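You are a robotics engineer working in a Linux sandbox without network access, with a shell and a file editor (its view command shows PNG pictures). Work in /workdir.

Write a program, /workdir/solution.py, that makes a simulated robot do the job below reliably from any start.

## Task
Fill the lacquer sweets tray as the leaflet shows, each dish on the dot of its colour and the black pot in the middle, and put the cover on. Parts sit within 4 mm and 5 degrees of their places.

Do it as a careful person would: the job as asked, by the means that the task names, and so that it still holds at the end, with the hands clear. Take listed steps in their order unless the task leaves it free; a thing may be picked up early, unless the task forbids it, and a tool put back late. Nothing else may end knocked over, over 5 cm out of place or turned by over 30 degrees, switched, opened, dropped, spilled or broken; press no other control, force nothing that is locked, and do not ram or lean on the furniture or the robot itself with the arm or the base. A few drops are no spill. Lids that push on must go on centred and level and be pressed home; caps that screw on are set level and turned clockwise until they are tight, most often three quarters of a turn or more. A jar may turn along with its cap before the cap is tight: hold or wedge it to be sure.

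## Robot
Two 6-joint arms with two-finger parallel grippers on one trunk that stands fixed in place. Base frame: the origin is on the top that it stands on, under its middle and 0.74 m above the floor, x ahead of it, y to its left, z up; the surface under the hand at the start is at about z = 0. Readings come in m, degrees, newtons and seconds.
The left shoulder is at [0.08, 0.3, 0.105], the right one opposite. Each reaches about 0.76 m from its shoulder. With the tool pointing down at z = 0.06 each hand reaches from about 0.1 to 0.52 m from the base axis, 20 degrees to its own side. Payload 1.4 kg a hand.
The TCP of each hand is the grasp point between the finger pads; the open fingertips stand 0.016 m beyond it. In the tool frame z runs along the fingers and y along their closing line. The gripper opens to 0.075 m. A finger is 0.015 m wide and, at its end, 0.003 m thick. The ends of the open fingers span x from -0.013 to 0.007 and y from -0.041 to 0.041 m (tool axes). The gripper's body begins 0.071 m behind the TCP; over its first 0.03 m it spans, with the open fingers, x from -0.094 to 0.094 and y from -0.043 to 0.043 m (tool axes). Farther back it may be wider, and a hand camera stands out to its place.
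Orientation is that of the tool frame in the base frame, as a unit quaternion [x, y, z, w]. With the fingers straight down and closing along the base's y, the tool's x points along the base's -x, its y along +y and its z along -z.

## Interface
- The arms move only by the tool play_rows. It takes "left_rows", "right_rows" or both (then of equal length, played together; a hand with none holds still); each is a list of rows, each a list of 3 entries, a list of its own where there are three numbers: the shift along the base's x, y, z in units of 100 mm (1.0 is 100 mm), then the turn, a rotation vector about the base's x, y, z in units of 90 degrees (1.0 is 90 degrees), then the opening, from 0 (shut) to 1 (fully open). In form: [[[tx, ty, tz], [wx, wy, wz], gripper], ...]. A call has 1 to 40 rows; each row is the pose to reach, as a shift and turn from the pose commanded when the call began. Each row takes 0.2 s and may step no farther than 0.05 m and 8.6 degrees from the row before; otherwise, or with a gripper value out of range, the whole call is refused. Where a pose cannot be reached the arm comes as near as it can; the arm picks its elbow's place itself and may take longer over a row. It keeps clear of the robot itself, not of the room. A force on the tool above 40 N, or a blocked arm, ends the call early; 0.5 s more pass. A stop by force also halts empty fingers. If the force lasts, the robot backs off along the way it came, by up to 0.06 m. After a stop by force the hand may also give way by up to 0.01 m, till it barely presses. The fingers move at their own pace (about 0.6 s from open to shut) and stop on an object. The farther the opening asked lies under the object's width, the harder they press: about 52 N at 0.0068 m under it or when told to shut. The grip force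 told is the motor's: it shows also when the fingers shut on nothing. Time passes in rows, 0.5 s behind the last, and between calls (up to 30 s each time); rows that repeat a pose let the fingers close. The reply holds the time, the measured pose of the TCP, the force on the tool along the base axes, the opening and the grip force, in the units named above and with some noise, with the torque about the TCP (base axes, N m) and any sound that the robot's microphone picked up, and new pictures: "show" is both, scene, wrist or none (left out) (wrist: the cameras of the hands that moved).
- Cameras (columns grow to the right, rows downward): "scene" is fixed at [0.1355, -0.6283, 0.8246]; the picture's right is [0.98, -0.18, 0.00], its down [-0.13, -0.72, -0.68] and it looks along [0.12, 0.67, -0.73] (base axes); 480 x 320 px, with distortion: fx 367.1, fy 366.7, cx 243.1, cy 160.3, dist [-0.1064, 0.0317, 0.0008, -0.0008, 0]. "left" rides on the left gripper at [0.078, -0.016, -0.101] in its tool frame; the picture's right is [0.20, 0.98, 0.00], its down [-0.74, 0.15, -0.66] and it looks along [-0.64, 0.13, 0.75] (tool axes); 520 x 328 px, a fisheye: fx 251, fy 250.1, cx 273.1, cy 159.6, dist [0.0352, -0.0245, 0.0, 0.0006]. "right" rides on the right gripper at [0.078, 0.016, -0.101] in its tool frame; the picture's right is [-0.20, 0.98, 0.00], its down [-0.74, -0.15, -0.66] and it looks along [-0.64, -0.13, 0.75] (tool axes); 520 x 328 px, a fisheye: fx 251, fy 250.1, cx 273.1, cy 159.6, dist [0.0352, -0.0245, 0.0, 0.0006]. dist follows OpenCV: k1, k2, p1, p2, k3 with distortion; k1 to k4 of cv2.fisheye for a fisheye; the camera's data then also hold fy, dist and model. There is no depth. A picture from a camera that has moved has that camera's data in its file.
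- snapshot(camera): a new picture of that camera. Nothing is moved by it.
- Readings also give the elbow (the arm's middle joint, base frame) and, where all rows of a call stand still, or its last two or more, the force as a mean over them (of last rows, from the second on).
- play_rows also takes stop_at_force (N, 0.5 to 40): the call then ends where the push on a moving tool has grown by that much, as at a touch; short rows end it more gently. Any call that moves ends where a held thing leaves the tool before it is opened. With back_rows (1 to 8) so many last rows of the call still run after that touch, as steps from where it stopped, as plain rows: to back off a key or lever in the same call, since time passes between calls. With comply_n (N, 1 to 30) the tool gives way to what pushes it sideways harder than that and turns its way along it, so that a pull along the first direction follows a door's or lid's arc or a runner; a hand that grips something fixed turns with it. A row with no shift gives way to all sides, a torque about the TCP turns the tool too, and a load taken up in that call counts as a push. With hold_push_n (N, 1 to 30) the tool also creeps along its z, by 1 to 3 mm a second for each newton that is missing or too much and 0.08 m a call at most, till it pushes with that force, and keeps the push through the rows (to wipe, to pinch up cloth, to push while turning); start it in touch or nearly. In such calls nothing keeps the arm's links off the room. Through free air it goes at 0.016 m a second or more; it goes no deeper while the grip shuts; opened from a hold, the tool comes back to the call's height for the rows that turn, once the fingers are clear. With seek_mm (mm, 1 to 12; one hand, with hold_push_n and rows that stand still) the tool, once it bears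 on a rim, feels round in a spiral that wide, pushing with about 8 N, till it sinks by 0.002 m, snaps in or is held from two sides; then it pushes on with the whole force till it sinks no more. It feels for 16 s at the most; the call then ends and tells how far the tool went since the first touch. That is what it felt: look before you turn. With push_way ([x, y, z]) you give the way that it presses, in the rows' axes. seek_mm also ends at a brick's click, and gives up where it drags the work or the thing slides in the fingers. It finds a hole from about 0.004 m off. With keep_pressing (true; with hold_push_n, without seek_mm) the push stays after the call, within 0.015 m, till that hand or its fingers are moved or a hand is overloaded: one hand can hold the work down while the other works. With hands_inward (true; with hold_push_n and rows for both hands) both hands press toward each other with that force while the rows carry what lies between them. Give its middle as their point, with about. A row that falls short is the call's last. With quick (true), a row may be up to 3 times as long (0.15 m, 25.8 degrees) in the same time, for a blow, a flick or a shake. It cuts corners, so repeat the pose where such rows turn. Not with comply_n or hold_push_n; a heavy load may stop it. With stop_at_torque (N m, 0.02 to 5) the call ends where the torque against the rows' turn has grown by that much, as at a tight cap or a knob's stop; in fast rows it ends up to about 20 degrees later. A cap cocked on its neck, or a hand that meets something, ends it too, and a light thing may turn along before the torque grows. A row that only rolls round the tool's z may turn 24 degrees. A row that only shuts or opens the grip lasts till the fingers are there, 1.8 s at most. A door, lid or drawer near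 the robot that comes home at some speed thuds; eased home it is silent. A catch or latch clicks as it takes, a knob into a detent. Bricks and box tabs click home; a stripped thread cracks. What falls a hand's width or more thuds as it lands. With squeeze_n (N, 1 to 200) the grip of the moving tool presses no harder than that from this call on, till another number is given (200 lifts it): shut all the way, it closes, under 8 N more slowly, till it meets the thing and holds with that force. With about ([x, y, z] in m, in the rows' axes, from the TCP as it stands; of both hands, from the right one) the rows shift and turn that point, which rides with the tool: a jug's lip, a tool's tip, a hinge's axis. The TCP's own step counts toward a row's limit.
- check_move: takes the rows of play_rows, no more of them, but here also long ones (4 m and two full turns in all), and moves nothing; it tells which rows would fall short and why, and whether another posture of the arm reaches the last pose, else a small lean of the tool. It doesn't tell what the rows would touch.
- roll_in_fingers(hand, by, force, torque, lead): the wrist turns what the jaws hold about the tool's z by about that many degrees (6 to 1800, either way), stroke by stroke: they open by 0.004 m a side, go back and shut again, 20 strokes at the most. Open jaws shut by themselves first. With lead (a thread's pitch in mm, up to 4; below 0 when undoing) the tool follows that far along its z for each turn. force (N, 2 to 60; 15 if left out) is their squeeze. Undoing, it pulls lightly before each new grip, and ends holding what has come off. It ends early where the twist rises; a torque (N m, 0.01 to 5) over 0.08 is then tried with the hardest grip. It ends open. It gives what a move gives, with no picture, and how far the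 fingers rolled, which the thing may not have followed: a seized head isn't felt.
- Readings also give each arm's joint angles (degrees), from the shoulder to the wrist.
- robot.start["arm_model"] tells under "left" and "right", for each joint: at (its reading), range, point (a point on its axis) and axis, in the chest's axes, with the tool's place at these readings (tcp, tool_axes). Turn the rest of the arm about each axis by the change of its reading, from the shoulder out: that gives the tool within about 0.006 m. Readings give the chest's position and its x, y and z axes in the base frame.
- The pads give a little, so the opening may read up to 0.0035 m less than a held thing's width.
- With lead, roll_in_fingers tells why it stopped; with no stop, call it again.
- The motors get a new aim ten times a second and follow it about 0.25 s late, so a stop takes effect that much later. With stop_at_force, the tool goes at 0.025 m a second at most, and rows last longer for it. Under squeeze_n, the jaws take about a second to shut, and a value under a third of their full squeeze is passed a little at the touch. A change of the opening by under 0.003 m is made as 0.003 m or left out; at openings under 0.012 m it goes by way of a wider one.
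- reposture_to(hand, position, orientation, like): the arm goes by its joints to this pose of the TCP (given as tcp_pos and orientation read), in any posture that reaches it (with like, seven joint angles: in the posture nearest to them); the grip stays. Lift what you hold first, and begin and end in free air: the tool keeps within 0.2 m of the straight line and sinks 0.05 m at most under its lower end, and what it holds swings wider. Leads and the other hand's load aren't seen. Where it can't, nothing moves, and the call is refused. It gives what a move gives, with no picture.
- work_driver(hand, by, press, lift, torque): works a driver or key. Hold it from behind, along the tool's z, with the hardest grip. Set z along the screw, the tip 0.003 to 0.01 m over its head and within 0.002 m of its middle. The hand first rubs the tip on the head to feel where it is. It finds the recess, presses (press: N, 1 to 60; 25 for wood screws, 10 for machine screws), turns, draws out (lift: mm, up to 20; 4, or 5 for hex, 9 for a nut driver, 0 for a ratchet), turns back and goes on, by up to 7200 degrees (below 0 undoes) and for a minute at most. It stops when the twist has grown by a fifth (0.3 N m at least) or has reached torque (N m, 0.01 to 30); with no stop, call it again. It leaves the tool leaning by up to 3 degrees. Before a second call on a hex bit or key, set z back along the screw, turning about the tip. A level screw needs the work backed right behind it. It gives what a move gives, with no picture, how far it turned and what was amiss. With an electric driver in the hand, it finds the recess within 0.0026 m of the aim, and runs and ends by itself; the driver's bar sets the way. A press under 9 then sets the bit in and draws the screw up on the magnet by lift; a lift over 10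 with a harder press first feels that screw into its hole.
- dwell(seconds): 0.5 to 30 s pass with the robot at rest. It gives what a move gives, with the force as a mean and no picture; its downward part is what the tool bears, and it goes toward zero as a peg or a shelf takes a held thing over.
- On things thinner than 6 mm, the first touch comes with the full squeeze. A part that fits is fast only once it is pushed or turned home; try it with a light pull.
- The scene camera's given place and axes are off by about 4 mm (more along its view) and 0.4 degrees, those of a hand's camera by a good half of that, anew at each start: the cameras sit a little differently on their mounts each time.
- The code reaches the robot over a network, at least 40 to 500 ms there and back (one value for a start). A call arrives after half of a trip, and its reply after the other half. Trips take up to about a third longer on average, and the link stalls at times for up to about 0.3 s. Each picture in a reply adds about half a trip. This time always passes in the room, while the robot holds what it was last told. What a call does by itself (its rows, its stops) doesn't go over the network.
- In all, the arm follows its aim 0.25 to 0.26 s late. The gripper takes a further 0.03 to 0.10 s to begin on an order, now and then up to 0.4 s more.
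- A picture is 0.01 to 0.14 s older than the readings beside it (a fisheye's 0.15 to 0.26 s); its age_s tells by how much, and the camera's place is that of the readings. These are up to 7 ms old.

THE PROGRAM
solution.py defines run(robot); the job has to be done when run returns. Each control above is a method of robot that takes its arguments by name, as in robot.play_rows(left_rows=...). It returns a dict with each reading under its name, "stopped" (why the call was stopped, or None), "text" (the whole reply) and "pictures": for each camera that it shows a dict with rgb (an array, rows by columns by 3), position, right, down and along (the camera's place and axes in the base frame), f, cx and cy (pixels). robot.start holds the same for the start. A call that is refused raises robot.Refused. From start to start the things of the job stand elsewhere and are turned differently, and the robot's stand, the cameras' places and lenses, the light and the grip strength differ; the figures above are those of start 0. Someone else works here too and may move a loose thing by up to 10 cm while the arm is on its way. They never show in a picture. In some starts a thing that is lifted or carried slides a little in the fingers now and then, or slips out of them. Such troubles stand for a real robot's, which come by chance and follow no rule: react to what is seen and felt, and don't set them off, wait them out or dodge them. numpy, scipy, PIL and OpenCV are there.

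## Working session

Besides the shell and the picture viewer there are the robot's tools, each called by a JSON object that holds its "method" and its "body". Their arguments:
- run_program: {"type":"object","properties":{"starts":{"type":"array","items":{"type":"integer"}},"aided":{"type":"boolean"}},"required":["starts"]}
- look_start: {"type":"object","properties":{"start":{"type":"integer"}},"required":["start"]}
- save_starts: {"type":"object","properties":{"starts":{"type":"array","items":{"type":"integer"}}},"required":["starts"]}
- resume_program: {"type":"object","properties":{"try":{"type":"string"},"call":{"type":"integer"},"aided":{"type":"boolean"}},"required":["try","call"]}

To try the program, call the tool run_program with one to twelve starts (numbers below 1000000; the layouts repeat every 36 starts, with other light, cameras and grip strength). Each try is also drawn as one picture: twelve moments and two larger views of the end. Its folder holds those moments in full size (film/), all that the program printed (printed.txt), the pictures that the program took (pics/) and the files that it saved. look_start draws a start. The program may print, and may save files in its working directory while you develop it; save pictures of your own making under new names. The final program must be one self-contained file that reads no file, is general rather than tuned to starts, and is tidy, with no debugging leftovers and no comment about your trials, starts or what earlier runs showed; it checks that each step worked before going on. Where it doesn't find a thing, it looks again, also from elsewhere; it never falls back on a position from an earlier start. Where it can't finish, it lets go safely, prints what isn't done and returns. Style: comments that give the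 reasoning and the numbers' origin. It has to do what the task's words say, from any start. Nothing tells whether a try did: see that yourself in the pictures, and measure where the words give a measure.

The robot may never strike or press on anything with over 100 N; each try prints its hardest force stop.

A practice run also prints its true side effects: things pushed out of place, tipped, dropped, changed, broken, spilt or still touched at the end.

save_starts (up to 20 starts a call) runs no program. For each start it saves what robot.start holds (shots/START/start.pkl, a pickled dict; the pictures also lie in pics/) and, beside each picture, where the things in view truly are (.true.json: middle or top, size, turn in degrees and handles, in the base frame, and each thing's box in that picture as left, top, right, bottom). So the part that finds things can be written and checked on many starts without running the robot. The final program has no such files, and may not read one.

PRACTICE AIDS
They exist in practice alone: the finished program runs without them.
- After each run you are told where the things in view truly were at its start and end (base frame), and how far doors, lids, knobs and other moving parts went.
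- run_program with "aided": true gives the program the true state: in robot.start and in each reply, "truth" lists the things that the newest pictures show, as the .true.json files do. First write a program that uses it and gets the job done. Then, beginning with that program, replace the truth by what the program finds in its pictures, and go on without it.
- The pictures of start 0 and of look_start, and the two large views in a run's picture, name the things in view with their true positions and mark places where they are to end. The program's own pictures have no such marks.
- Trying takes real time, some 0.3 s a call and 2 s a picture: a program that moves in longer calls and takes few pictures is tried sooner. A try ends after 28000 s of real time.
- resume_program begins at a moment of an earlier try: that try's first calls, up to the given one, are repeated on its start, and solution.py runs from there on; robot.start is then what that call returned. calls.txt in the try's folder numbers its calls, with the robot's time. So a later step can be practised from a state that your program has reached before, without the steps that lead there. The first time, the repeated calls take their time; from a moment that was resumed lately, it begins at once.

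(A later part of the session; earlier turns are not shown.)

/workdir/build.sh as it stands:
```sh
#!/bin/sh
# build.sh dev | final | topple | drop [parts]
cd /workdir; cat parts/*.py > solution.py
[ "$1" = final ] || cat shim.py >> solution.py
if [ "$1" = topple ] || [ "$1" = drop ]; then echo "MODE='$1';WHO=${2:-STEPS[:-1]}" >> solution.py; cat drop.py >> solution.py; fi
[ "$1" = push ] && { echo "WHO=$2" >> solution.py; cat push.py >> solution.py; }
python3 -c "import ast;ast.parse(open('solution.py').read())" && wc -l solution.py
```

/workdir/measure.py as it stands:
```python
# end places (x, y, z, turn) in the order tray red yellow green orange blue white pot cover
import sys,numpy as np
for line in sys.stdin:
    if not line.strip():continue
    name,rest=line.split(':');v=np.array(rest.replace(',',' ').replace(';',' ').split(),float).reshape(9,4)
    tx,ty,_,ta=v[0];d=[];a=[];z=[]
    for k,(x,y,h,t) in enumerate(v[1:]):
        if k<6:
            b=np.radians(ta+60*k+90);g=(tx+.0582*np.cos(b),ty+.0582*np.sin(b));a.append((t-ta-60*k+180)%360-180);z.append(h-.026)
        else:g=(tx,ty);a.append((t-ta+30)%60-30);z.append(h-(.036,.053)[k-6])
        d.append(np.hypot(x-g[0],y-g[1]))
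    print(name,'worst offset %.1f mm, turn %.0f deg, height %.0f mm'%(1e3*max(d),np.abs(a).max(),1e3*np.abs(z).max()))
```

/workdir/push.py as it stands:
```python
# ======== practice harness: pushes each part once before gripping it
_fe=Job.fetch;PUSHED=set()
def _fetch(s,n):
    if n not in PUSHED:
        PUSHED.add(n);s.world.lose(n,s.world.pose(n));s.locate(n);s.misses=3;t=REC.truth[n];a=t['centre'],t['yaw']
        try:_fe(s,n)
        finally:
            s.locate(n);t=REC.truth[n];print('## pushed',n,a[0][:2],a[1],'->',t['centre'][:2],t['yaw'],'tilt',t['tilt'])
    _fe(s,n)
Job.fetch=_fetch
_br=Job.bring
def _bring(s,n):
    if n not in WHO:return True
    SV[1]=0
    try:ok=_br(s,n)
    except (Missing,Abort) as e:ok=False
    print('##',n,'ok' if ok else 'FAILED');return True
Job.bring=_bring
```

{"method": "run_program", "body": {"starts": [7200], "aided": true}}

```text
start 7200: the program ran to its end; ended at 318 s after 173 calls; force stops 0; side effects: none; picture: runs/037_start7200/film.png
truly, at the start (base frame, m): lacquer sweets tray middle [0.349, 0.096, 0.012], turned -87.0 degrees; red sweets dish middle [0.184, 0.213, 0.018], turned -88.0 degrees; yellow sweets dish middle [0.142, 0.032, 0.018], turned 138.0 degrees; green sweets dish middle [0.294, 0.319, 0.018], turned -100.0 degrees; orange sweets dish middle [0.44, 0.314, 0.018], turned -154.0 degrees; blue sweets dish middle [0.068, -0.151, 0.018], turned 24.0 degrees; white sweets dish middle [0.183, 0.416, 0.018], turned -77.0 degrees; melon seed pot middle [0.55, 0.141, 0.028], turned -99.0 degrees; lacquer cover middle [0.4, -0.198, 0.045], turned -112.0 degrees; leaflet middle [0.706, 0.05, 0.133], turned -93.0 degrees
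truly, at the end (base frame, m): lacquer sweets tray middle [0.349, 0.096, 0.012], turned -87.0 degrees; red sweets dish middle [0.184, 0.213, 0.018], turned -88.0 degrees; yellow sweets dish middle [0.142, 0.032, 0.018], turned 138.0 degrees; green sweets dish middle [0.294, 0.319, 0.018], turned -100.0 degrees; orange sweets dish middle [0.29, 0.094, 0.026], turned 93.0 degrees; blue sweets dish middle [0.322, 0.045, 0.026], turned 153.0 degrees; white sweets dish middle [0.383, 0.047, 0.026], turned -147.0 degrees; melon seed pot middle [0.55, 0.141, 0.028], turned -99.0 degrees; lacquer cover middle [0.4, -0.198, 0.045], turned -112.0 degrees
blue: no grip reached it where it stood
## insertions 0
blue: it did not go down into its place
Not in place: yellow, red, green, pot, cover
cpu 34 real 440
```

```bash
cd /workdir && awk '/did not go down/{f=1} f' runs/037_start7200/diag.txt | grep -v "glance\|track tray" | cut -c1-210 | head -44
```

```text
134   244 !! blue: it did not go down into its place
135   246 == set down blue
139   256    play right {'stop_at_force': 15} stopped: None width 55.5 F [ -1.1   1.0   1.4] [  0.1  -0.0  -0.1][ -1.3  -0.6  -0.6]
140   258    play right {'stop_at_force': 15} stopped: None width 55.5 F [  2.3   0.3   7.6] [ -0.0  -0.1  -0.4][ -0.5   0.4  -2.0]
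143   262    track blue sup 0.96 amt 139 match 0.97 [ -0.5  -0.3   0.2][  0.5  -0.9  -1.2]
146   268 == pick blue left tilt 0 lean 0 open 75 dev [  0.0] at [195.2 -150.4   0.0] ptilt 0 q [-78.1  45.6  61.4  73.0   0.0 101.7]
148   276    track blue sup 0.83 amt 122 match 0.79 [ -0.1  -0.1  -0.5][ -0.9   0.3   1.5]
150   278    track blue sup 0.91 amt 145 match 0.82 [ -0.7   0.7  -0.1][ -1.9   0.7   1.9]
153   283    play left {'stop_at_force': 15} stopped: None width 74.6 F [  1.0  -4.4   1.9] [ -0.1  -0.1  -0.1][ -0.4   0.1  -1.5]
154   284    settled [ -0.3  -0.1  -0.2][  0.2   0.2  -0.9] F [  0.8  -2.0   1.5]
155   287    play left {'squeeze_n': 30} stopped: None width 55.6 F [  0.4  -1.2   1.7] 
156   287    in hand FRESH sup 0.70 amt 115 [ -0.6  -0.6  -0.1][ -0.1  -0.6   0.0]
157   290 == insert blue
159   296    held vs seat [ -0.3  -0.1   0.7][  2.6  -0.4  70.0] TRUE [  4.9   0.4  70.5] yaw 1 tilt 1
159   296       orange TRUE [  1.1   0.8   0.5] yaw 0 tilt 0 white TRUE [ -1.8   1.4   0.5] yaw 0 tilt 0 grasp [ -1.0  -0.9 179.9][  3.9  -0.7  35.0] trim [  0.0   0.0   0.0   0.0   0.0   0.0]
160   298    play left {'stop_at_force': 15} stopped: None width 55.6 F [  0.1  -2.0   1.0] [  0.0  -0.1  -0.4][  0.7   1.1  -0.2]
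160   298    settled [  0.0  -0.1  -0.4][  0.7   1.1  -0.2] F [  0.1  -2.0   1.0]
161   298    held vs seat [ -0.1   0.0   0.6][  0.7  -0.2  45.3] TRUE [  2.7   0.4  46.5] yaw 0 tilt 0
161   298       orange TRUE [  1.1   0.8   0.5] yaw 0 tilt 0 white TRUE [ -1.8   1.4   0.5] yaw 0 tilt 0 grasp [ -1.0  -0.9 180.0][  4.0  -0.8  35.0] trim [  0.0   0.0   0.0   0.0   0.0   0.0]
162   300    play left {'stop_at_force': 15} stopped: None width 55.6 F [ -1.3  -0.2   0.5] [ -0.1  -0.0  -0.5][  0.2   0.4  -0.7]
162   300    settled [ -0.1  -0.0  -0.5][  0.2   0.4  -0.7] F [ -1.3  -0.2   0.5]
163   300    held vs seat [ -0.2   0.1   0.7][ -0.1  -0.3  21.8] TRUE [  1.8  -0.0  23.5] yaw 1 tilt 0
163   300       orange TRUE [  1.1   0.8   0.5] yaw 0 tilt 0 white TRUE [ -1.8   1.4   0.5] yaw 0 tilt 0 grasp [ -1.0  -0.9 180.0][  4.0  -0.8  35.0] trim [  0.0   0.0   0.0   0.0   0.0   0.0]
164   302    play left {'stop_at_force': 15} stopped: None width 55.6 F [ -0.7   0.2   1.2] [ -0.2   0.0  -0.5][  0.0   0.2  -1.1]
167   306    settled [ -0.0  -0.0   0.2][ -0.3   0.0  -0.2] F [  0.2  -0.3   0.9]
168   308    play left {'stop_at_force': 15} stopped: None width 55.6 F [  0.8  -1.3   2.5] [  0.0  -0.0  -0.0][ -0.4  -0.7  -0.7]
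169   308    held vs seat [  0.0   0.0   0.0][ -0.7  -0.0  -1.7] TRUE [  0.9  -0.5   0.5] yaw 0 tilt 0
169   308       orange TRUE [  1.1   0.8   0.5] yaw 0 tilt 0 white TRUE [ -1.8   1.4   0.5] yaw 0 tilt 0 grasp [ -1.0  -0.9 180.0][  4.0  -0.9  35.0] trim [  0.0   0.2  -0.3   0.4   0.2  -0.0]
172   312    flat fit blue sup 0.93 amt 136 match 0.48 [  0.0  -0.4   0.3][ -0.1  -0.2  -1.5]
172   312    track blue sup 0.94 amt 137 match 0.48 [ -1.4   1.1   0.5][ -1.8  -1.0  -3.4]
172   312 ** inspect blue seated TRUE [  0.9  -0.5   0.5] yaw 0 tilt 0
173   318 !! Not in place: yellow, red, green, pot, cover
173   318 !! cpu 34 real 440
```

```bash
cd /workdir && rm -rf parts_v10 && cp -r parts parts_v10 && ./build.sh final && cp solution.py sol_final_3.py
```

```text
2050 solution.py
```

{"method": "run_program", "body": {"starts": [7236,4063,5043,5049,5055,5061]}}

```text
start 7236: the program ran to its end; ended at 640 s after 451 calls; force stops 0; side effects: none; picture: runs/038_start7236/film.png
truly, at the start (base frame, m): lacquer sweets tray middle [0.349, 0.096, 0.012], turned -87.0 degrees; red sweets dish middle [0.184, 0.213, 0.018], turned -88.0 degrees; yellow sweets dish middle [0.142, 0.032, 0.018], turned 138.0 degrees; green sweets dish middle [0.294, 0.319, 0.018], turned -100.0 degrees; orange sweets dish middle [0.44, 0.314, 0.018], turned -154.0 degrees; blue sweets dish middle [0.068, -0.151, 0.018], turned 24.0 degrees; white sweets dish middle [0.183, 0.416, 0.018], turned -77.0 degrees; melon seed pot middle [0.55, 0.141, 0.028], turned -99.0 degrees; lacquer cover middle [0.4, -0.198, 0.045], turned -112.0 degrees; leaflet middle [0.706, 0.05, 0.133], turned -93.0 degrees
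truly, at the end (base frame, m): lacquer sweets tray middle [0.349, 0.096, 0.012], turned -87.0 degrees; red sweets dish middle [0.408, 0.098, 0.026], turned -87.0 degrees; yellow sweets dish middle [0.375, 0.147, 0.026], turned -26.0 degrees; green sweets dish middle [0.316, 0.144, 0.026], turned 33.0 degrees; orange sweets dish middle [0.29, 0.092, 0.026], turned 93.0 degrees; blue sweets dish middle [0.324, 0.042, 0.026], turned 153.0 degrees; white sweets dish middle [0.38, 0.046, 0.026], turned -147.0 degrees; melon seed pot middle [0.348, 0.096, 0.036], turned -87.0 degrees; lacquer cover middle [0.35, 0.095, 0.053], turned -147.0 degrees
yellow: the yellow has moved
blue: no grip reached it where it stood
blue: no grip reached it where it stood
The tray is filled and covered.

start 4063: the program ran to its end; ended at 499 s after 274 calls; force stops 0; side effects: none; picture: runs/038_start4063/film.png
truly, at the start (base frame, m): lacquer sweets tray middle [0.232, -0.083, 0.012], turned 161.0 degrees; red sweets dish middle [0.383, 0.159, 0.018], turned -48.0 degrees; yellow sweets dish middle [0.279, -0.378, 0.018], turned -138.0 degrees; green sweets dish middle [0.362, 0.347, 0.018], turned 104.0 degrees; orange sweets dish middle [0.531, -0.049, 0.018], turned -110.0 degrees; blue sweets dish middle [0.218, -0.533, 0.018], turned 106.0 degrees; white sweets dish middle [0.19, 0.151, 0.018], turned -36.0 degrees; melon seed pot middle [0.592, 0.176, 0.028], turned 156.0 degrees; lacquer cover middle [0.48, -0.388, 0.045], turned -81.0 degrees; leaflet middle [0.729, -0.102, 0.133], turned -89.0 degrees
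truly, at the end (base frame, m): lacquer sweets tray middle [0.232, -0.083, 0.012], turned 161.0 degrees; red sweets dish middle [0.212, -0.139, 0.026], turned 160.0 degrees; yellow sweets dish middle [0.27, -0.126, 0.026], turned -139.0 degrees; green sweets dish middle [0.289, -0.071, 0.026], turned -79.0 degrees; orange sweets dish middle [0.251, -0.028, 0.026], turned -19.0 degrees; blue sweets dish middle [0.193, -0.039, 0.026], turned 41.0 degrees; white sweets dish middle [0.174, -0.094, 0.026], turned 101.0 degrees; melon seed pot middle [0.232, -0.082, 0.036], turned 100.0 degrees; lacquer cover middle [0.23, -0.083, 0.053], turned -19.0 degrees
red: the red has moved
The tray is filled and covered.

start 5043: the program ran to its end; ended at 528 s after 276 calls; force stops 0; side effects: none; picture: runs/038_start5043/film.png
truly, at the start (base frame, m): lacquer sweets tray middle [0.355, -0.016, 0.012], turned -91.0 degrees; red sweets dish middle [0.334, 0.205, 0.018], turned 89.0 degrees; yellow sweets dish middle [0.165, -0.032, 0.018], turned -78.0 degrees; green sweets dish middle [0.51, 0.214, 0.018], turned 82.0 degrees; orange sweets dish middle [0.42, 0.34, 0.018], turned 48.0 degrees; blue sweets dish middle [0.153, -0.162, 0.018], turned -47.0 degrees; white sweets dish middle [0.252, 0.382, 0.018], turned -107.0 degrees; melon seed pot middle [0.519, -0.094, 0.028], turned 104.0 degrees; lacquer cover middle [0.432, -0.307, 0.045], turned -80.0 degrees; leaflet middle [0.714, 0.061, 0.133], turned -97.0 degrees
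truly, at the end (base frame, m): lacquer sweets tray middle [0.355, -0.016, 0.012], turned -91.0 degrees; red sweets dish middle [0.413, -0.017, 0.026], turned -90.0 degrees; yellow sweets dish middle [0.384, 0.035, 0.026], turned -31.0 degrees; green sweets dish middle [0.326, 0.035, 0.026], turned 29.0 degrees; orange sweets dish middle [0.296, -0.015, 0.026], turned 89.0 degrees; blue sweets dish middle [0.324, -0.065, 0.026], turned 149.0 degrees; white sweets dish middle [0.383, -0.067, 0.026], turned -150.0 degrees; melon seed pot middle [0.354, -0.016, 0.036], turned 150.0 degrees; lacquer cover middle [0.354, -0.016, 0.053], turned -31.0 degrees
The tray is filled and covered.

start 5049: the program ran to its end; ended at 471 s after 304 calls; force stops 0; side effects: none; picture: runs/038_start5049/film.png
truly, at the start (base frame, m): lacquer sweets tray middle [0.339, 0.118, 0.012], turned 97.0 degrees; red sweets dish middle [0.14, 0.492, 0.018], turned 24.0 degrees; yellow sweets dish middle [0.147, 0.009, 0.018], turned 115.0 degrees; green sweets dish middle [0.303, 0.355, 0.018], turned -87.0 degrees; orange sweets dish middle [0.422, 0.481, 0.018], turned -70.0 degrees; blue sweets dish middle [0.249, -0.271, 0.018], turned -159.0 degrees; white sweets dish middle [0.549, 0.24, 0.018], turned -90.0 degrees; melon seed pot middle [0.557, 0.072, 0.028], turned 79.0 degrees; lacquer cover middle [0.458, -0.173, 0.045], turned 16.0 degrees; leaflet middle [0.738, 0.071, 0.133], turned -85.0 degrees
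truly, at the end (base frame, m): lacquer sweets tray middle [0.257, 0.125, 0.012], turned 92.0 degrees; red sweets dish middle [0.199, 0.122, 0.026], turned 92.0 degrees; yellow sweets dish middle [0.23, 0.073, 0.026], turned 152.0 degrees; green sweets dish middle [0.288, 0.074, 0.026], turned -148.0 degrees; orange sweets dish middle [0.315, 0.127, 0.026], turned -87.0 degrees; blue sweets dish middle [0.283, 0.178, 0.026], turned -28.0 degrees; white sweets dish middle [0.227, 0.173, 0.026], turned 32.0 degrees; melon seed pot middle [0.257, 0.125, 0.036], turned 151.0 degrees; lacquer cover middle [0.257, 0.126, 0.053], turned 92.0 degrees
pot: the tray is no longer there
The tray is filled and covered.

start 5055: the program ran to its end; ended at 416 s after 272 calls; force stops 0; side effects: none; picture: runs/038_start5055/film.png
truly, at the start (base frame, m): lacquer sweets tray middle [0.361, -0.166, 0.012], turned -90.0 degrees; red sweets dish middle [0.365, 0.104, 0.018], turned -102.0 degrees; yellow sweets dish middle [0.206, -0.367, 0.018], turned -163.0 degrees; green sweets dish middle [0.569, 0.076, 0.018], turned 102.0 degrees; orange sweets dish middle [0.149, -0.077, 0.018], turned 114.0 degrees; blue sweets dish middle [0.205, -0.482, 0.018], turned -147.0 degrees; white sweets dish middle [0.09, 0.108, 0.018], turned -6.0 degrees; melon seed pot middle [0.534, -0.1, 0.028], turned 126.0 degrees; lacquer cover middle [0.472, -0.523, 0.045], turned 114.0 degrees; leaflet middle [0.73, -0.206, 0.133], turned -91.0 degrees
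truly, at the end (base frame, m): lacquer sweets tray middle [0.362, -0.166, 0.012], turned -90.0 degrees; red sweets dish middle [0.42, -0.167, 0.026], turned -90.0 degrees; yellow sweets dish middle [0.392, -0.116, 0.026], turned -31.0 degrees; green sweets dish middle [0.331, -0.116, 0.026], turned 30.0 degrees; orange sweets dish middle [0.304, -0.167, 0.026], turned 90.0 degrees; blue sweets dish middle [0.332, -0.216, 0.026], turned 150.0 degrees; white sweets dish middle [0.389, -0.218, 0.026], turned -150.0 degrees; melon seed pot middle [0.361, -0.166, 0.036], turned 91.0 degrees; lacquer cover middle [0.362, -0.167, 0.053], turned 149.0 degrees
The tray is filled and covered.

start 5061: the program ran to its end; ended at 491 s after 293 calls; force stops 0; side effects: none; picture: runs/038_start5061/film.png
truly, at the start (base frame, m): lacquer sweets tray middle [0.36, 0.0, 0.012], turned -90.0 degrees; red sweets dish middle [0.267, 0.352, 0.018], turned 131.0 degrees; yellow sweets dish middle [0.229, -0.219, 0.018], turned -9.0 degrees; green sweets dish middle [0.463, 0.431, 0.018], turned 132.0 degrees; orange sweets dish middle [0.413, 0.243, 0.018], turned -90.0 degrees; blue sweets dish middle [0.185, -0.355, 0.018], turned -178.0 degrees; white sweets dish middle [0.068, 0.11, 0.018], turned 85.0 degrees; melon seed pot middle [0.277, 0.221, 0.028], turned 133.0 degrees; lacquer cover middle [0.435, -0.395, 0.045], turned 112.0 degrees; leaflet middle [0.698, 0.071, 0.133], turned -83.0 degrees
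truly, at the end (base frame, m): lacquer sweets tray middle [0.36, 0.0, 0.012], turned -90.0 degrees; red sweets dish middle [0.418, 0.001, 0.026], turned -90.0 degrees; yellow sweets dish middle [0.388, 0.052, 0.026], turned -30.0 degrees; green sweets dish middle [0.332, 0.052, 0.026], turned 30.0 degrees; orange sweets dish middle [0.301, 0.002, 0.026], turned 90.0 degrees; blue sweets dish middle [0.33, -0.05, 0.026], turned 150.0 degrees; white sweets dish middle [0.389, -0.049, 0.026], turned -151.0 degrees; melon seed pot middle [0.361, 0.001, 0.036], turned 90.0 degrees; lacquer cover middle [0.36, 0.002, 0.053], turned 150.0 degrees
The tray is filled and covered.
```

```bash
cd /workdir && cmp solution.py sol_final_3.py && cat > ends3.txt <<'E'
7236: 0.349 0.096 0.012 -87; 0.408 0.098 0.026 -87; 0.375 0.147 0.026 -26; 0.316 0.144 0.026 33; 0.29 0.092 0.026 93; 0.324 0.042 0.026 153; 0.38 0.046 0.026 -147; 0.348 0.096 0.036 -87; 0.35 0.095 0.053 -147
4063: 0.232 -0.083 0.012 161; 0.212 -0.139 0.026 160; 0.27 -0.126 0.026 -139; 0.289 -0.071 0.026 -79; 0.251 -0.028 0.026 -19; 0.193 -0.039 0.026 41; 0.174 -0.094 0.026 101; 0.232 -0.082 0.036 100; 0.23 -0.083 0.053 -19
5043: 0.355 -0.016 0.012 -91; 0.413 -0.017 0.026 -90; 0.384 0.035 0.026 -31; 0.326 0.035 0.026 29; 0.296 -0.015 0.026 89; 0.324 -0.065 0.026 149; 0.383 -0.067 0.026 -150; 0.354 -0.016 0.036 150; 0.354 -0.016 0.053 -31
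5049: 0.257 0.125 0.012 92; 0.199 0.122 0.026 92; 0.23 0.073 0.026 152; 0.288 0.074 0.026 -148; 0.315 0.127 0.026 -87; 0.283 0.178 0.026 -28; 0.227 0.173 0.026 32; 0.257 0.125 0.036 151; 0.257 0.126 0.053 92
5055: 0.362 -0.166 0.012 -90; 0.42 -0.167 0.026 -90; 0.392 -0.116 0.026 -31; 0.331 -0.116 0.026 30; 0.304 -0.167 0.026 90; 0.332 -0.216 0.026 150; 0.389 -0.218 0.026 -150; 0.361 -0.166 0.036 91; 0.362 -0.167 0.053 149
5061: 0.36 0.0 0.012 -90; 0.418 0.001 0.026 -90; 0.388 0.052 0.026 -30; 0.332 0.052 0.026 30; 0.301 0.002 0.026 90; 0.33 -0.05 0.026 150; 0.389 -0.049 0.026 -151; 0.361 0.001 0.036 90; 0.36 0.002 0.053 150
E
python3 measure.py < ends3.txt
```

```text
7236 worst offset 2.6 mm, turn 1 deg, height 0 mm
4063 worst offset 2.0 mm, turn 1 deg, height 0 mm
5043 worst offset 1.5 mm, turn 1 deg, height 0 mm
5049 worst offset 2.1 mm, turn 1 deg, height 0 mm
5055 worst offset 2.6 mm, turn 1 deg, height 0 mm
5061 worst offset 2.2 mm, turn 1 deg, height 0 mm
```

View /workdir/runs/038_start5049/film.png

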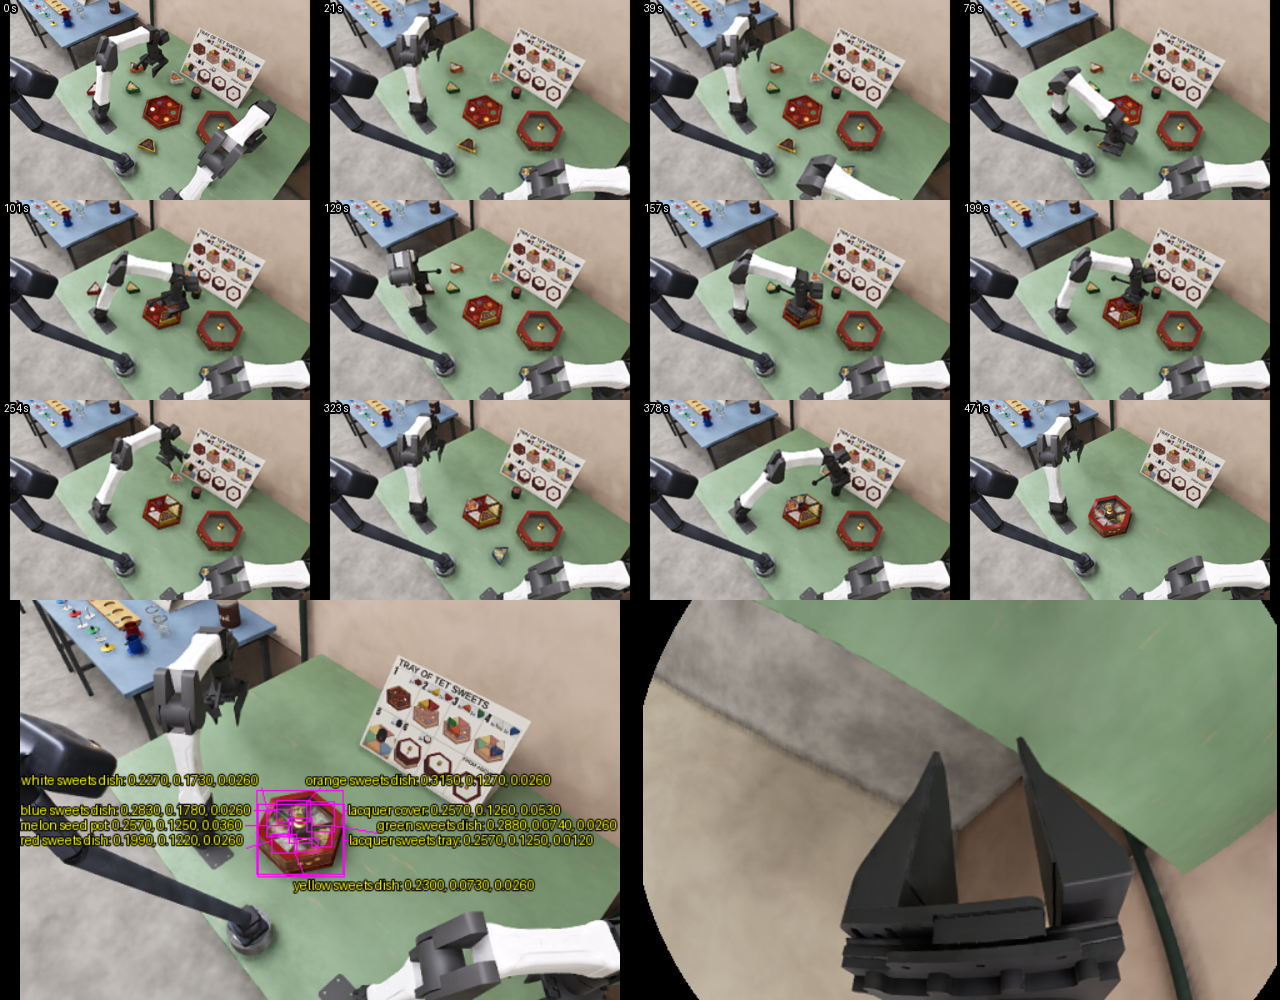

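{"method": "run_program", "body": {"starts": [5067,5073,6052,6058,6064,6070]}}

```text
start 5067: the program ran to its end; ended at 570 s after 333 calls; force stops 0; side effects: none; picture: runs/039_start5067/film.png
truly, at the start (base frame, m): lacquer sweets tray middle [0.326, -0.132, 0.012], turned -2.0 degrees; red sweets dish middle [0.161, 0.063, 0.018], turned 97.0 degrees; yellow sweets dish middle [0.23, -0.309, 0.018], turned -179.0 degrees; green sweets dish middle [0.04, 0.13, 0.018], turned -65.0 degrees; orange sweets dish middle [0.334, 0.077, 0.018], turned -49.0 degrees; blue sweets dish middle [0.191, -0.517, 0.018], turned -103.0 degrees; white sweets dish middle [0.342, 0.221, 0.018], turned -70.0 degrees; melon seed pot middle [0.523, -0.033, 0.028], turned 21.0 degrees; lacquer cover middle [0.49, -0.396, 0.045], turned -84.0 degrees; leaflet middle [0.718, -0.017, 0.133], turned -76.0 degrees
truly, at the end (base frame, m): lacquer sweets tray middle [0.326, -0.132, 0.012], turned -2.0 degrees; red sweets dish middle [0.327, -0.073, 0.026], turned -2.0 degrees; yellow sweets dish middle [0.276, -0.102, 0.026], turned 58.0 degrees; green sweets dish middle [0.275, -0.161, 0.026], turned 118.0 degrees; orange sweets dish middle [0.324, -0.19, 0.026], turned 178.0 degrees; blue sweets dish middle [0.375, -0.164, 0.026], turned -122.0 degrees; white sweets dish middle [0.378, -0.104, 0.026], turned -61.0 degrees; melon seed pot middle [0.326, -0.131, 0.036], turned -1.0 degrees; lacquer cover middle [0.327, -0.133, 0.053], turned -62.0 degrees
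green: the green is no longer there
cover: the cover has moved
The tray is filled and covered.

start 5073: the program ran to its end; ended at 507 s after 266 calls; force stops 0; side effects: none; picture: runs/039_start5073/film.png
truly, at the start (base frame, m): lacquer sweets tray middle [0.41, -0.008, 0.012], turned -174.0 degrees; red sweets dish middle [0.165, 0.195, 0.018], turned 54.0 degrees; yellow sweets dish middle [0.204, -0.195, 0.018], turned 3.0 degrees; green sweets dish middle [0.445, 0.245, 0.018], turned -11.0 degrees; orange sweets dish middle [0.295, 0.202, 0.018], turned -94.0 degrees; blue sweets dish middle [0.259, -0.422, 0.018], turned -151.0 degrees; melon seed pot middle [0.481, 0.354, 0.028], turned 7.0 degrees; lacquer cover middle [0.46, -0.271, 0.045], turned -99.0 degrees; leaflet middle [0.743, 0.066, 0.133], turned -97.0 degrees
truly, at the end (base frame, m): lacquer sweets tray middle [0.41, -0.008, 0.012], turned -174.0 degrees; red sweets dish middle [0.415, -0.067, 0.026], turned -174.0 degrees; yellow sweets dish middle [0.463, -0.032, 0.026], turned -114.0 degrees; green sweets dish middle [0.457, 0.027, 0.026], turned -53.0 degrees; orange sweets dish middle [0.403, 0.049, 0.026], turned 6.0 degrees; blue sweets dish middle [0.357, 0.014, 0.026], turned 66.0 degrees; white sweets dish middle [0.362, -0.042, 0.026], turned 126.0 degrees; melon seed pot middle [0.41, -0.008, 0.036], turned -113.0 degrees; lacquer cover middle [0.409, -0.009, 0.053], turned -54.0 degrees
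The tray is filled and covered.

start 6052: the program ran to its end; ended at 464 s after 267 calls; force stops 0; side effects: none; picture: runs/039_start6052/film.png
truly, at the start (base frame, m): lacquer sweets tray middle [0.37, 0.087, 0.012], turned -91.0 degrees; red sweets dish middle [0.185, 0.009, 0.018], turned -30.0 degrees; yellow sweets dish middle [0.13, -0.115, 0.018], turned 24.0 degrees; green sweets dish middle [0.368, 0.502, 0.018], turned 44.0 degrees; orange sweets dish middle [0.377, 0.279, 0.018], turned 88.0 degrees; blue sweets dish middle [0.251, -0.212, 0.018], turned -59.0 degrees; white sweets dish middle [0.205, 0.45, 0.018], turned 87.0 degrees; melon seed pot middle [0.495, 0.329, 0.028], turned 70.0 degrees; lacquer cover middle [0.462, -0.213, 0.045], turned -100.0 degrees; leaflet middle [0.738, 0.15, 0.133], turned -81.0 degrees
truly, at the end (base frame, m): lacquer sweets tray middle [0.371, 0.087, 0.012], turned -91.0 degrees; red sweets dish middle [0.429, 0.088, 0.026], turned -91.0 degrees; yellow sweets dish middle [0.4, 0.138, 0.026], turned -31.0 degrees; green sweets dish middle [0.342, 0.138, 0.026], turned 29.0 degrees; orange sweets dish middle [0.312, 0.09, 0.026], turned 89.0 degrees; blue sweets dish middle [0.341, 0.037, 0.026], turned 149.0 degrees; white sweets dish middle [0.399, 0.037, 0.026], turned -150.0 degrees; melon seed pot middle [0.37, 0.086, 0.036], turned 29.0 degrees; lacquer cover middle [0.371, 0.089, 0.053], turned 29.0 degrees
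The tray is filled and covered.

start 6058: the program ran to its end; ended at 519 s after 313 calls; force stops 0; side effects: none; picture: runs/039_start6058/film.png
truly, at the start (base frame, m): lacquer sweets tray middle [0.357, 0.117, 0.012], turned -88.0 degrees; red sweets dish middle [0.555, 0.39, 0.018], turned 165.0 degrees; yellow sweets dish middle [0.161, -0.003, 0.018], turned -155.0 degrees; green sweets dish middle [0.362, 0.337, 0.018], turned 96.0 degrees; orange sweets dish middle [0.564, 0.103, 0.018], turned 76.0 degrees; blue sweets dish middle [0.263, -0.272, 0.018], turned 93.0 degrees; white sweets dish middle [0.16, 0.122, 0.018], turned -85.0 degrees; melon seed pot middle [0.554, 0.285, 0.028], turned -4.0 degrees; lacquer cover middle [0.464, -0.189, 0.045], turned -77.0 degrees; leaflet middle [0.739, 0.143, 0.133], turned -85.0 degrees
truly, at the end (base frame, m): lacquer sweets tray middle [0.358, 0.117, 0.012], turned -88.0 degrees; red sweets dish middle [0.416, 0.119, 0.026], turned -88.0 degrees; yellow sweets dish middle [0.385, 0.169, 0.026], turned -28.0 degrees; green sweets dish middle [0.327, 0.166, 0.026], turned 32.0 degrees; orange sweets dish middle [0.299, 0.116, 0.026], turned 91.0 degrees; blue sweets dish middle [0.331, 0.065, 0.026], turned 152.0 degrees; white sweets dish middle [0.389, 0.068, 0.026], turned -148.0 degrees; melon seed pot middle [0.358, 0.118, 0.036], turned 151.0 degrees; lacquer cover middle [0.359, 0.116, 0.053], turned 92.0 degrees
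cover: the cover has moved
The tray is filled and covered.

start 6064: the program ran to its end; ended at 554 s after 322 calls; force stops 0; side effects: none; picture: runs/039_start6064/film.png
truly, at the start (base frame, m): lacquer sweets tray middle [0.387, -0.006, 0.012], turned -83.0 degrees; red sweets dish middle [0.471, 0.266, 0.018], turned 105.0 degrees; yellow sweets dish middle [0.158, -0.141, 0.018], turned 83.0 degrees; green sweets dish middle [0.41, 0.396, 0.018], turned 96.0 degrees; orange sweets dish middle [0.166, 0.046, 0.018], turned 110.0 degrees; blue sweets dish middle [0.172, -0.309, 0.018], turned 163.0 degrees; white sweets dish middle [0.293, 0.217, 0.018], turned 63.0 degrees; melon seed pot middle [0.167, 0.307, 0.028], turned -165.0 degrees; lacquer cover middle [0.446, -0.287, 0.045], turned -75.0 degrees; leaflet middle [0.722, 0.087, 0.133], turned -98.0 degrees
truly, at the end (base frame, m): lacquer sweets tray middle [0.387, -0.006, 0.012], turned -83.0 degrees; red sweets dish middle [0.445, 0.002, 0.026], turned -82.0 degrees; yellow sweets dish middle [0.409, 0.049, 0.026], turned -23.0 degrees; green sweets dish middle [0.352, 0.04, 0.026], turned 38.0 degrees; orange sweets dish middle [0.329, -0.014, 0.026], turned 98.0 degrees; blue sweets dish middle [0.365, -0.059, 0.026], turned 157.0 degrees; white sweets dish middle [0.422, -0.053, 0.026], turned -143.0 degrees; melon seed pot middle [0.388, -0.007, 0.036], turned 37.0 degrees; lacquer cover middle [0.388, -0.007, 0.053], turned -23.0 degrees
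The tray is filled and covered.

start 6070: the program ran to its end; ended at 497 s after 308 calls; force stops 0; side effects: none; picture: runs/039_start6070/film.png
truly, at the start (base frame, m): lacquer sweets tray middle [0.296, -0.024, 0.012], turned 179.0 degrees; red sweets dish middle [0.29, 0.224, 0.018], turned -48.0 degrees; yellow sweets dish middle [0.25, -0.26, 0.018], turned -43.0 degrees; green sweets dish middle [0.402, 0.378, 0.018], turned 100.0 degrees; orange sweets dish middle [0.439, 0.229, 0.018], turned 164.0 degrees; blue sweets dish middle [0.284, -0.386, 0.018], turned -36.0 degrees; white sweets dish middle [0.084, 0.11, 0.018], turned -78.0 degrees; melon seed pot middle [0.271, 0.348, 0.028], turned 139.0 degrees; lacquer cover middle [0.462, -0.299, 0.045], turned -94.0 degrees; leaflet middle [0.684, 0.075, 0.133], turned -82.0 degrees
truly, at the end (base frame, m): lacquer sweets tray middle [0.296, -0.024, 0.012], turned 178.0 degrees; red sweets dish middle [0.293, -0.083, 0.026], turned 179.0 degrees; yellow sweets dish middle [0.345, -0.055, 0.026], turned -122.0 degrees; green sweets dish middle [0.347, 0.005, 0.026], turned -61.0 degrees; orange sweets dish middle [0.297, 0.034, 0.026], turned -2.0 degrees; blue sweets dish middle [0.247, 0.006, 0.026], turned 58.0 degrees; white sweets dish middle [0.244, -0.052, 0.026], turned 119.0 degrees; melon seed pot middle [0.295, -0.024, 0.036], turned -62.0 degrees; lacquer cover middle [0.295, -0.024, 0.053], turned 118.0 degrees
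red: the red has moved
The tray is filled and covered.
```

```bash
cd /workdir && cmp solution.py sol_final_3.py && cat > ends4.txt <<'E'
5067: 0.326 -0.132 0.012 -2; 0.327 -0.073 0.026 -2; 0.276 -0.102 0.026 58; 0.275 -0.161 0.026 118; 0.324 -0.19 0.026 178; 0.375 -0.164 0.026 -122; 0.378 -0.104 0.026 -61; 0.326 -0.131 0.036 -1; 0.327 -0.133 0.053 -62
5073: 0.41 -0.008 0.012 -174; 0.415 -0.067 0.026 -174; 0.463 -0.032 0.026 -114; 0.457 0.027 0.026 -53; 0.403 0.049 0.026 6; 0.357 0.014 0.026 66; 0.362 -0.042 0.026 126; 0.41 -0.008 0.036 -113; 0.409 -0.009 0.053 -54
6052: 0.371 0.087 0.012 -91; 0.429 0.088 0.026 -91; 0.4 0.138 0.026 -31; 0.342 0.138 0.026 29; 0.312 0.09 0.026 89; 0.341 0.037 0.026 149; 0.399 0.037 0.026 -150; 0.37 0.086 0.036 29; 0.371 0.089 0.053 29
6058: 0.358 0.117 0.012 -88; 0.416 0.119 0.026 -88; 0.385 0.169 0.026 -28; 0.327 0.166 0.026 32; 0.299 0.116 0.026 91; 0.331 0.065 0.026 152; 0.389 0.068 0.026 -148; 0.358 0.118 0.036 151; 0.359 0.116 0.053 92
6064: 0.387 -0.006 0.012 -83; 0.445 0.002 0.026 -82; 0.409 0.049 0.026 -23; 0.352 0.04 0.026 38; 0.329 -0.014 0.026 98; 0.365 -0.059 0.026 157; 0.422 -0.053 0.026 -143; 0.388 -0.007 0.036 37; 0.388 -0.007 0.053 -23
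6070: 0.296 -0.024 0.012 178; 0.293 -0.083 0.026 179; 0.345 -0.055 0.026 -122; 0.347 0.005 0.026 -61; 0.297 0.034 0.026 -2; 0.247 0.006 0.026 58; 0.244 -0.052 0.026 119; 0.295 -0.024 0.036 -62; 0.295 -0.024 0.053 118
E
python3 measure.py < ends4.txt
```

```text
5067 worst offset 1.7 mm, turn 1 deg, height 0 mm
5073 worst offset 1.7 mm, turn 1 deg, height 0 mm
6052 worst offset 2.1 mm, turn 1 deg, height 0 mm
6058 worst offset 1.4 mm, turn 1 deg, height 0 mm
6064 worst offset 1.6 mm, turn 1 deg, height 0 mm
6070 worst offset 1.7 mm, turn 1 deg, height 0 mm
```

{"method": "run_program", "body": {"starts": [6076,6082,7272]}}

```text
start 6076: the program ran to its end; ended at 552 s after 304 calls; force stops 0; side effects: none; picture: runs/040_start6076/film.png
truly, at the start (base frame, m): lacquer sweets tray middle [0.437, -0.029, 0.012], turned 177.0 degrees; red sweets dish middle [0.266, 0.28, 0.018], turned -41.0 degrees; yellow sweets dish middle [0.245, 0.112, 0.018], turned -114.0 degrees; green sweets dish middle [0.386, 0.341, 0.018], turned 70.0 degrees; orange sweets dish middle [0.555, 0.263, 0.018], turned -12.0 degrees; blue sweets dish middle [0.174, -0.305, 0.018], turned 141.0 degrees; white sweets dish middle [0.356, 0.464, 0.018], turned -176.0 degrees; melon seed pot middle [0.478, 0.138, 0.028], turned 129.0 degrees; lacquer cover middle [0.425, -0.31, 0.045], turned -88.0 degrees; leaflet middle [0.743, -0.018, 0.133], turned -89.0 degrees
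truly, at the end (base frame, m): lacquer sweets tray middle [0.437, -0.029, 0.012], turned 177.0 degrees; red sweets dish middle [0.433, -0.088, 0.026], turned 177.0 degrees; yellow sweets dish middle [0.486, -0.061, 0.026], turned -124.0 degrees; green sweets dish middle [0.489, -0.003, 0.026], turned -62.0 degrees; orange sweets dish middle [0.44, 0.028, 0.026], turned -3.0 degrees; blue sweets dish middle [0.388, 0.002, 0.026], turned 57.0 degrees; white sweets dish middle [0.386, -0.055, 0.026], turned 117.0 degrees; melon seed pot middle [0.437, -0.029, 0.036], turned 117.0 degrees; lacquer cover middle [0.437, -0.029, 0.053], turned -123.0 degrees
The tray is filled and covered.

start 6082: the program ran to its end; ended at 438 s after 283 calls; force stops 0; side effects: none; picture: runs/040_start6082/film.png
truly, at the start (base frame, m): lacquer sweets tray middle [0.445, -0.01, 0.012], turned -14.0 degrees; red sweets dish middle [0.233, 0.437, 0.018], turned -55.0 degrees; yellow sweets dish middle [0.258, -0.132, 0.018], turned 87.0 degrees; green sweets dish middle [0.378, 0.199, 0.018], turned 79.0 degrees; orange sweets dish middle [0.259, 0.22, 0.018], turned -155.0 degrees; blue sweets dish middle [0.224, -0.317, 0.018], turned 152.0 degrees; white sweets dish middle [0.505, 0.23, 0.018], turned -36.0 degrees; melon seed pot middle [0.618, 0.266, 0.028], turned 176.0 degrees; lacquer cover middle [0.488, -0.281, 0.045], turned -96.0 degrees; leaflet middle [0.719, -0.022, 0.133], turned -91.0 degrees
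truly, at the end (base frame, m): lacquer sweets tray middle [0.445, -0.01, 0.012], turned -14.0 degrees; red sweets dish middle [0.459, 0.047, 0.026], turned -14.0 degrees; yellow sweets dish middle [0.403, 0.032, 0.026], turned 46.0 degrees; green sweets dish middle [0.39, -0.025, 0.026], turned 106.0 degrees; orange sweets dish middle [0.43, -0.066, 0.026], turned 166.0 degrees; blue sweets dish middle [0.487, -0.05, 0.026], turned -134.0 degrees; white sweets dish middle [0.501, 0.007, 0.026], turned -74.0 degrees; melon seed pot middle [0.446, -0.009, 0.036], turned 105.0 degrees; lacquer cover middle [0.446, -0.011, 0.053], turned -135.0 degrees
The tray is filled and covered.

start 7272: the program ran to its end; ended at 582 s after 433 calls; force stops 0; side effects: none; picture: runs/040_start7272/film.png
truly, at the start (base frame, m): lacquer sweets tray middle [0.349, 0.096, 0.012], turned -87.0 degrees; red sweets dish middle [0.184, 0.213, 0.018], turned -88.0 degrees; yellow sweets dish middle [0.142, 0.032, 0.018], turned 138.0 degrees; green sweets dish middle [0.294, 0.319, 0.018], turned -100.0 degrees; orange sweets dish middle [0.44, 0.314, 0.018], turned -154.0 degrees; blue sweets dish middle [0.068, -0.151, 0.018], turned 24.0 degrees; white sweets dish middle [0.183, 0.416, 0.018], turned -77.0 degrees; melon seed pot middle [0.55, 0.141, 0.028], turned -99.0 degrees; lacquer cover middle [0.4, -0.198, 0.045], turned -112.0 degrees; leaflet middle [0.706, 0.05, 0.133], turned -93.0 degrees
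truly, at the end (base frame, m): lacquer sweets tray middle [0.349, 0.096, 0.012], turned -87.0 degrees; red sweets dish middle [0.407, 0.1, 0.026], turned -86.0 degrees; yellow sweets dish middle [0.374, 0.148, 0.026], turned -26.0 degrees; green sweets dish middle [0.317, 0.145, 0.026], turned 34.0 degrees; orange sweets dish middle [0.29, 0.093, 0.026], turned 93.0 degrees; blue sweets dish middle [0.323, 0.043, 0.026], turned 153.0 degrees; white sweets dish middle [0.38, 0.046, 0.026], turned -147.0 degrees; melon seed pot middle [0.348, 0.097, 0.036], turned -87.0 degrees; lacquer cover middle [0.348, 0.095, 0.053], turned 33.0 degrees
blue: no grip reached it where it stood
blue: no grip reached it where it stood
The tray is filled and covered.
```

```bash
cd /workdir && python3 measure.py <<'E'
6076: 0.437 -0.029 0.012 177; 0.433 -0.088 0.026 177; 0.486 -0.061 0.026 -124; 0.489 -0.003 0.026 -62; 0.44 0.028 0.026 -3; 0.388 0.002 0.026 57; 0.386 -0.055 0.026 117; 0.437 -0.029 0.036 117; 0.437 -0.029 0.053 -123
6082: 0.445 -0.01 0.012 -14; 0.459 0.047 0.026 -14; 0.403 0.032 0.026 46; 0.39 -0.025 0.026 106; 0.43 -0.066 0.026 166; 0.487 -0.05 0.026 -134; 0.501 0.007 0.026 -74; 0.446 -0.009 0.036 105; 0.446 -0.011 0.053 -135
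7272: 0.349 0.096 0.012 -87; 0.407 0.1 0.026 -86; 0.374 0.148 0.026 -26; 0.317 0.145 0.026 34; 0.29 0.093 0.026 93; 0.323 0.043 0.026 153; 0.38 0.046 0.026 -147; 0.348 0.097 0.036 -87; 0.348 0.095 0.053 33
E
cmp solution.py runs/040_start7272/solution.py && echo "solution.py is the version that ran"
grep -n -i "open(\|truth\|pickle\|start [0-9]\|trial\|debug\|TODO" solution.py; awk 'length>120' solution.py | wc -l
cat runs/03[89]_*/printed.txt runs/040_*/printed.txt | sed 's/^[a-z]*: //;s/the [a-z]* \(has\|is\)/the X \1/' | sort | uniq -c
```

```text
6076 worst offset 1.3 mm, turn 1 deg, height 0 mm
6082 worst offset 1.6 mm, turn 1 deg, height 0 mm
7272 worst offset 1.4 mm, turn 1 deg, height 0 mm
solution.py is the version that ran
0
     15 The tray is filled and covered.
      4 no grip reached it where it stood
      5 the X has moved
      2 the X is no longer there
```

View /workdir/runs/040_start7272/film.png

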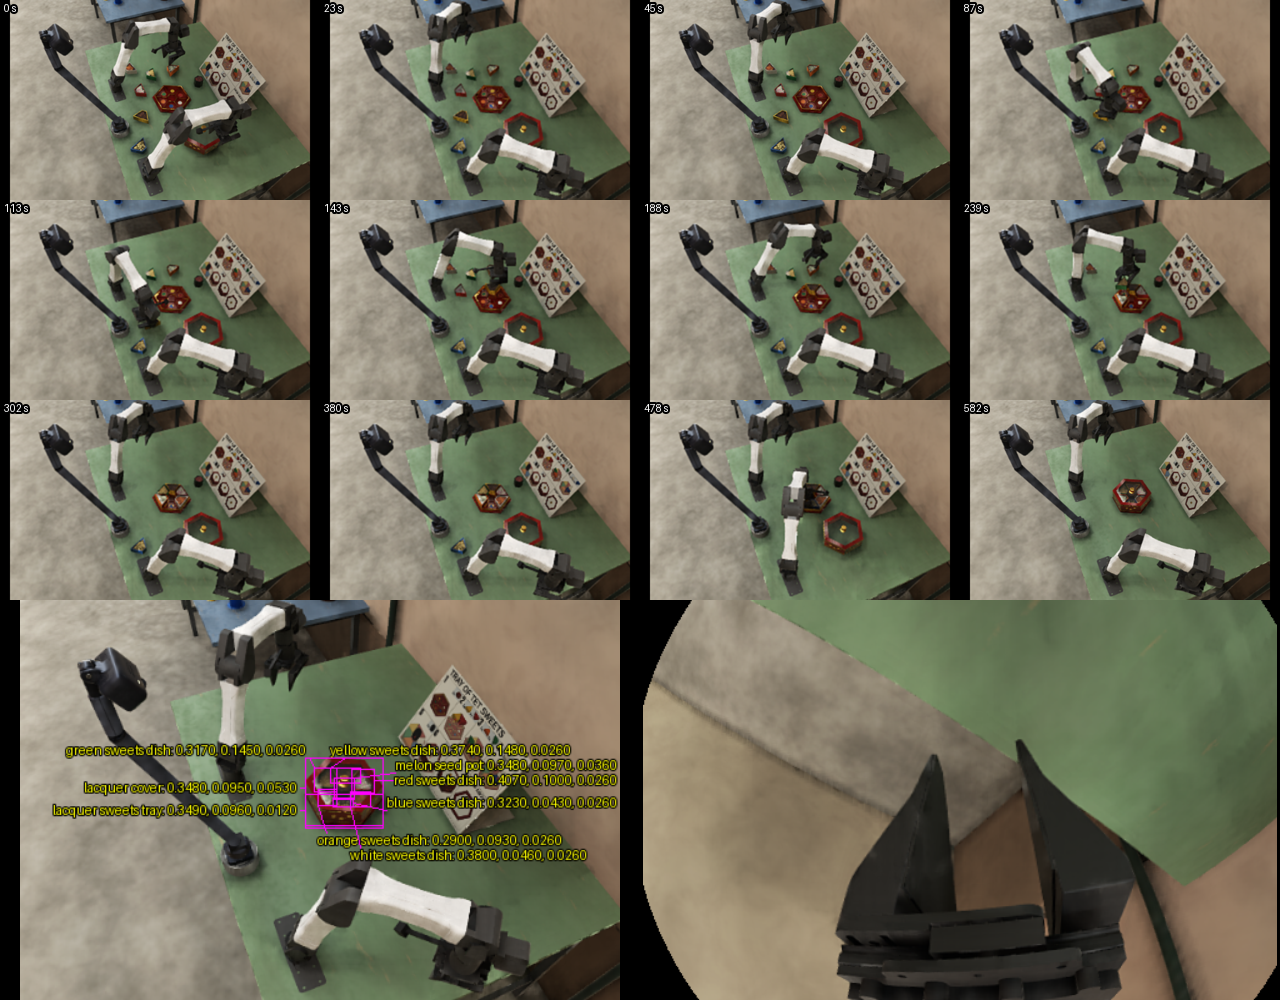

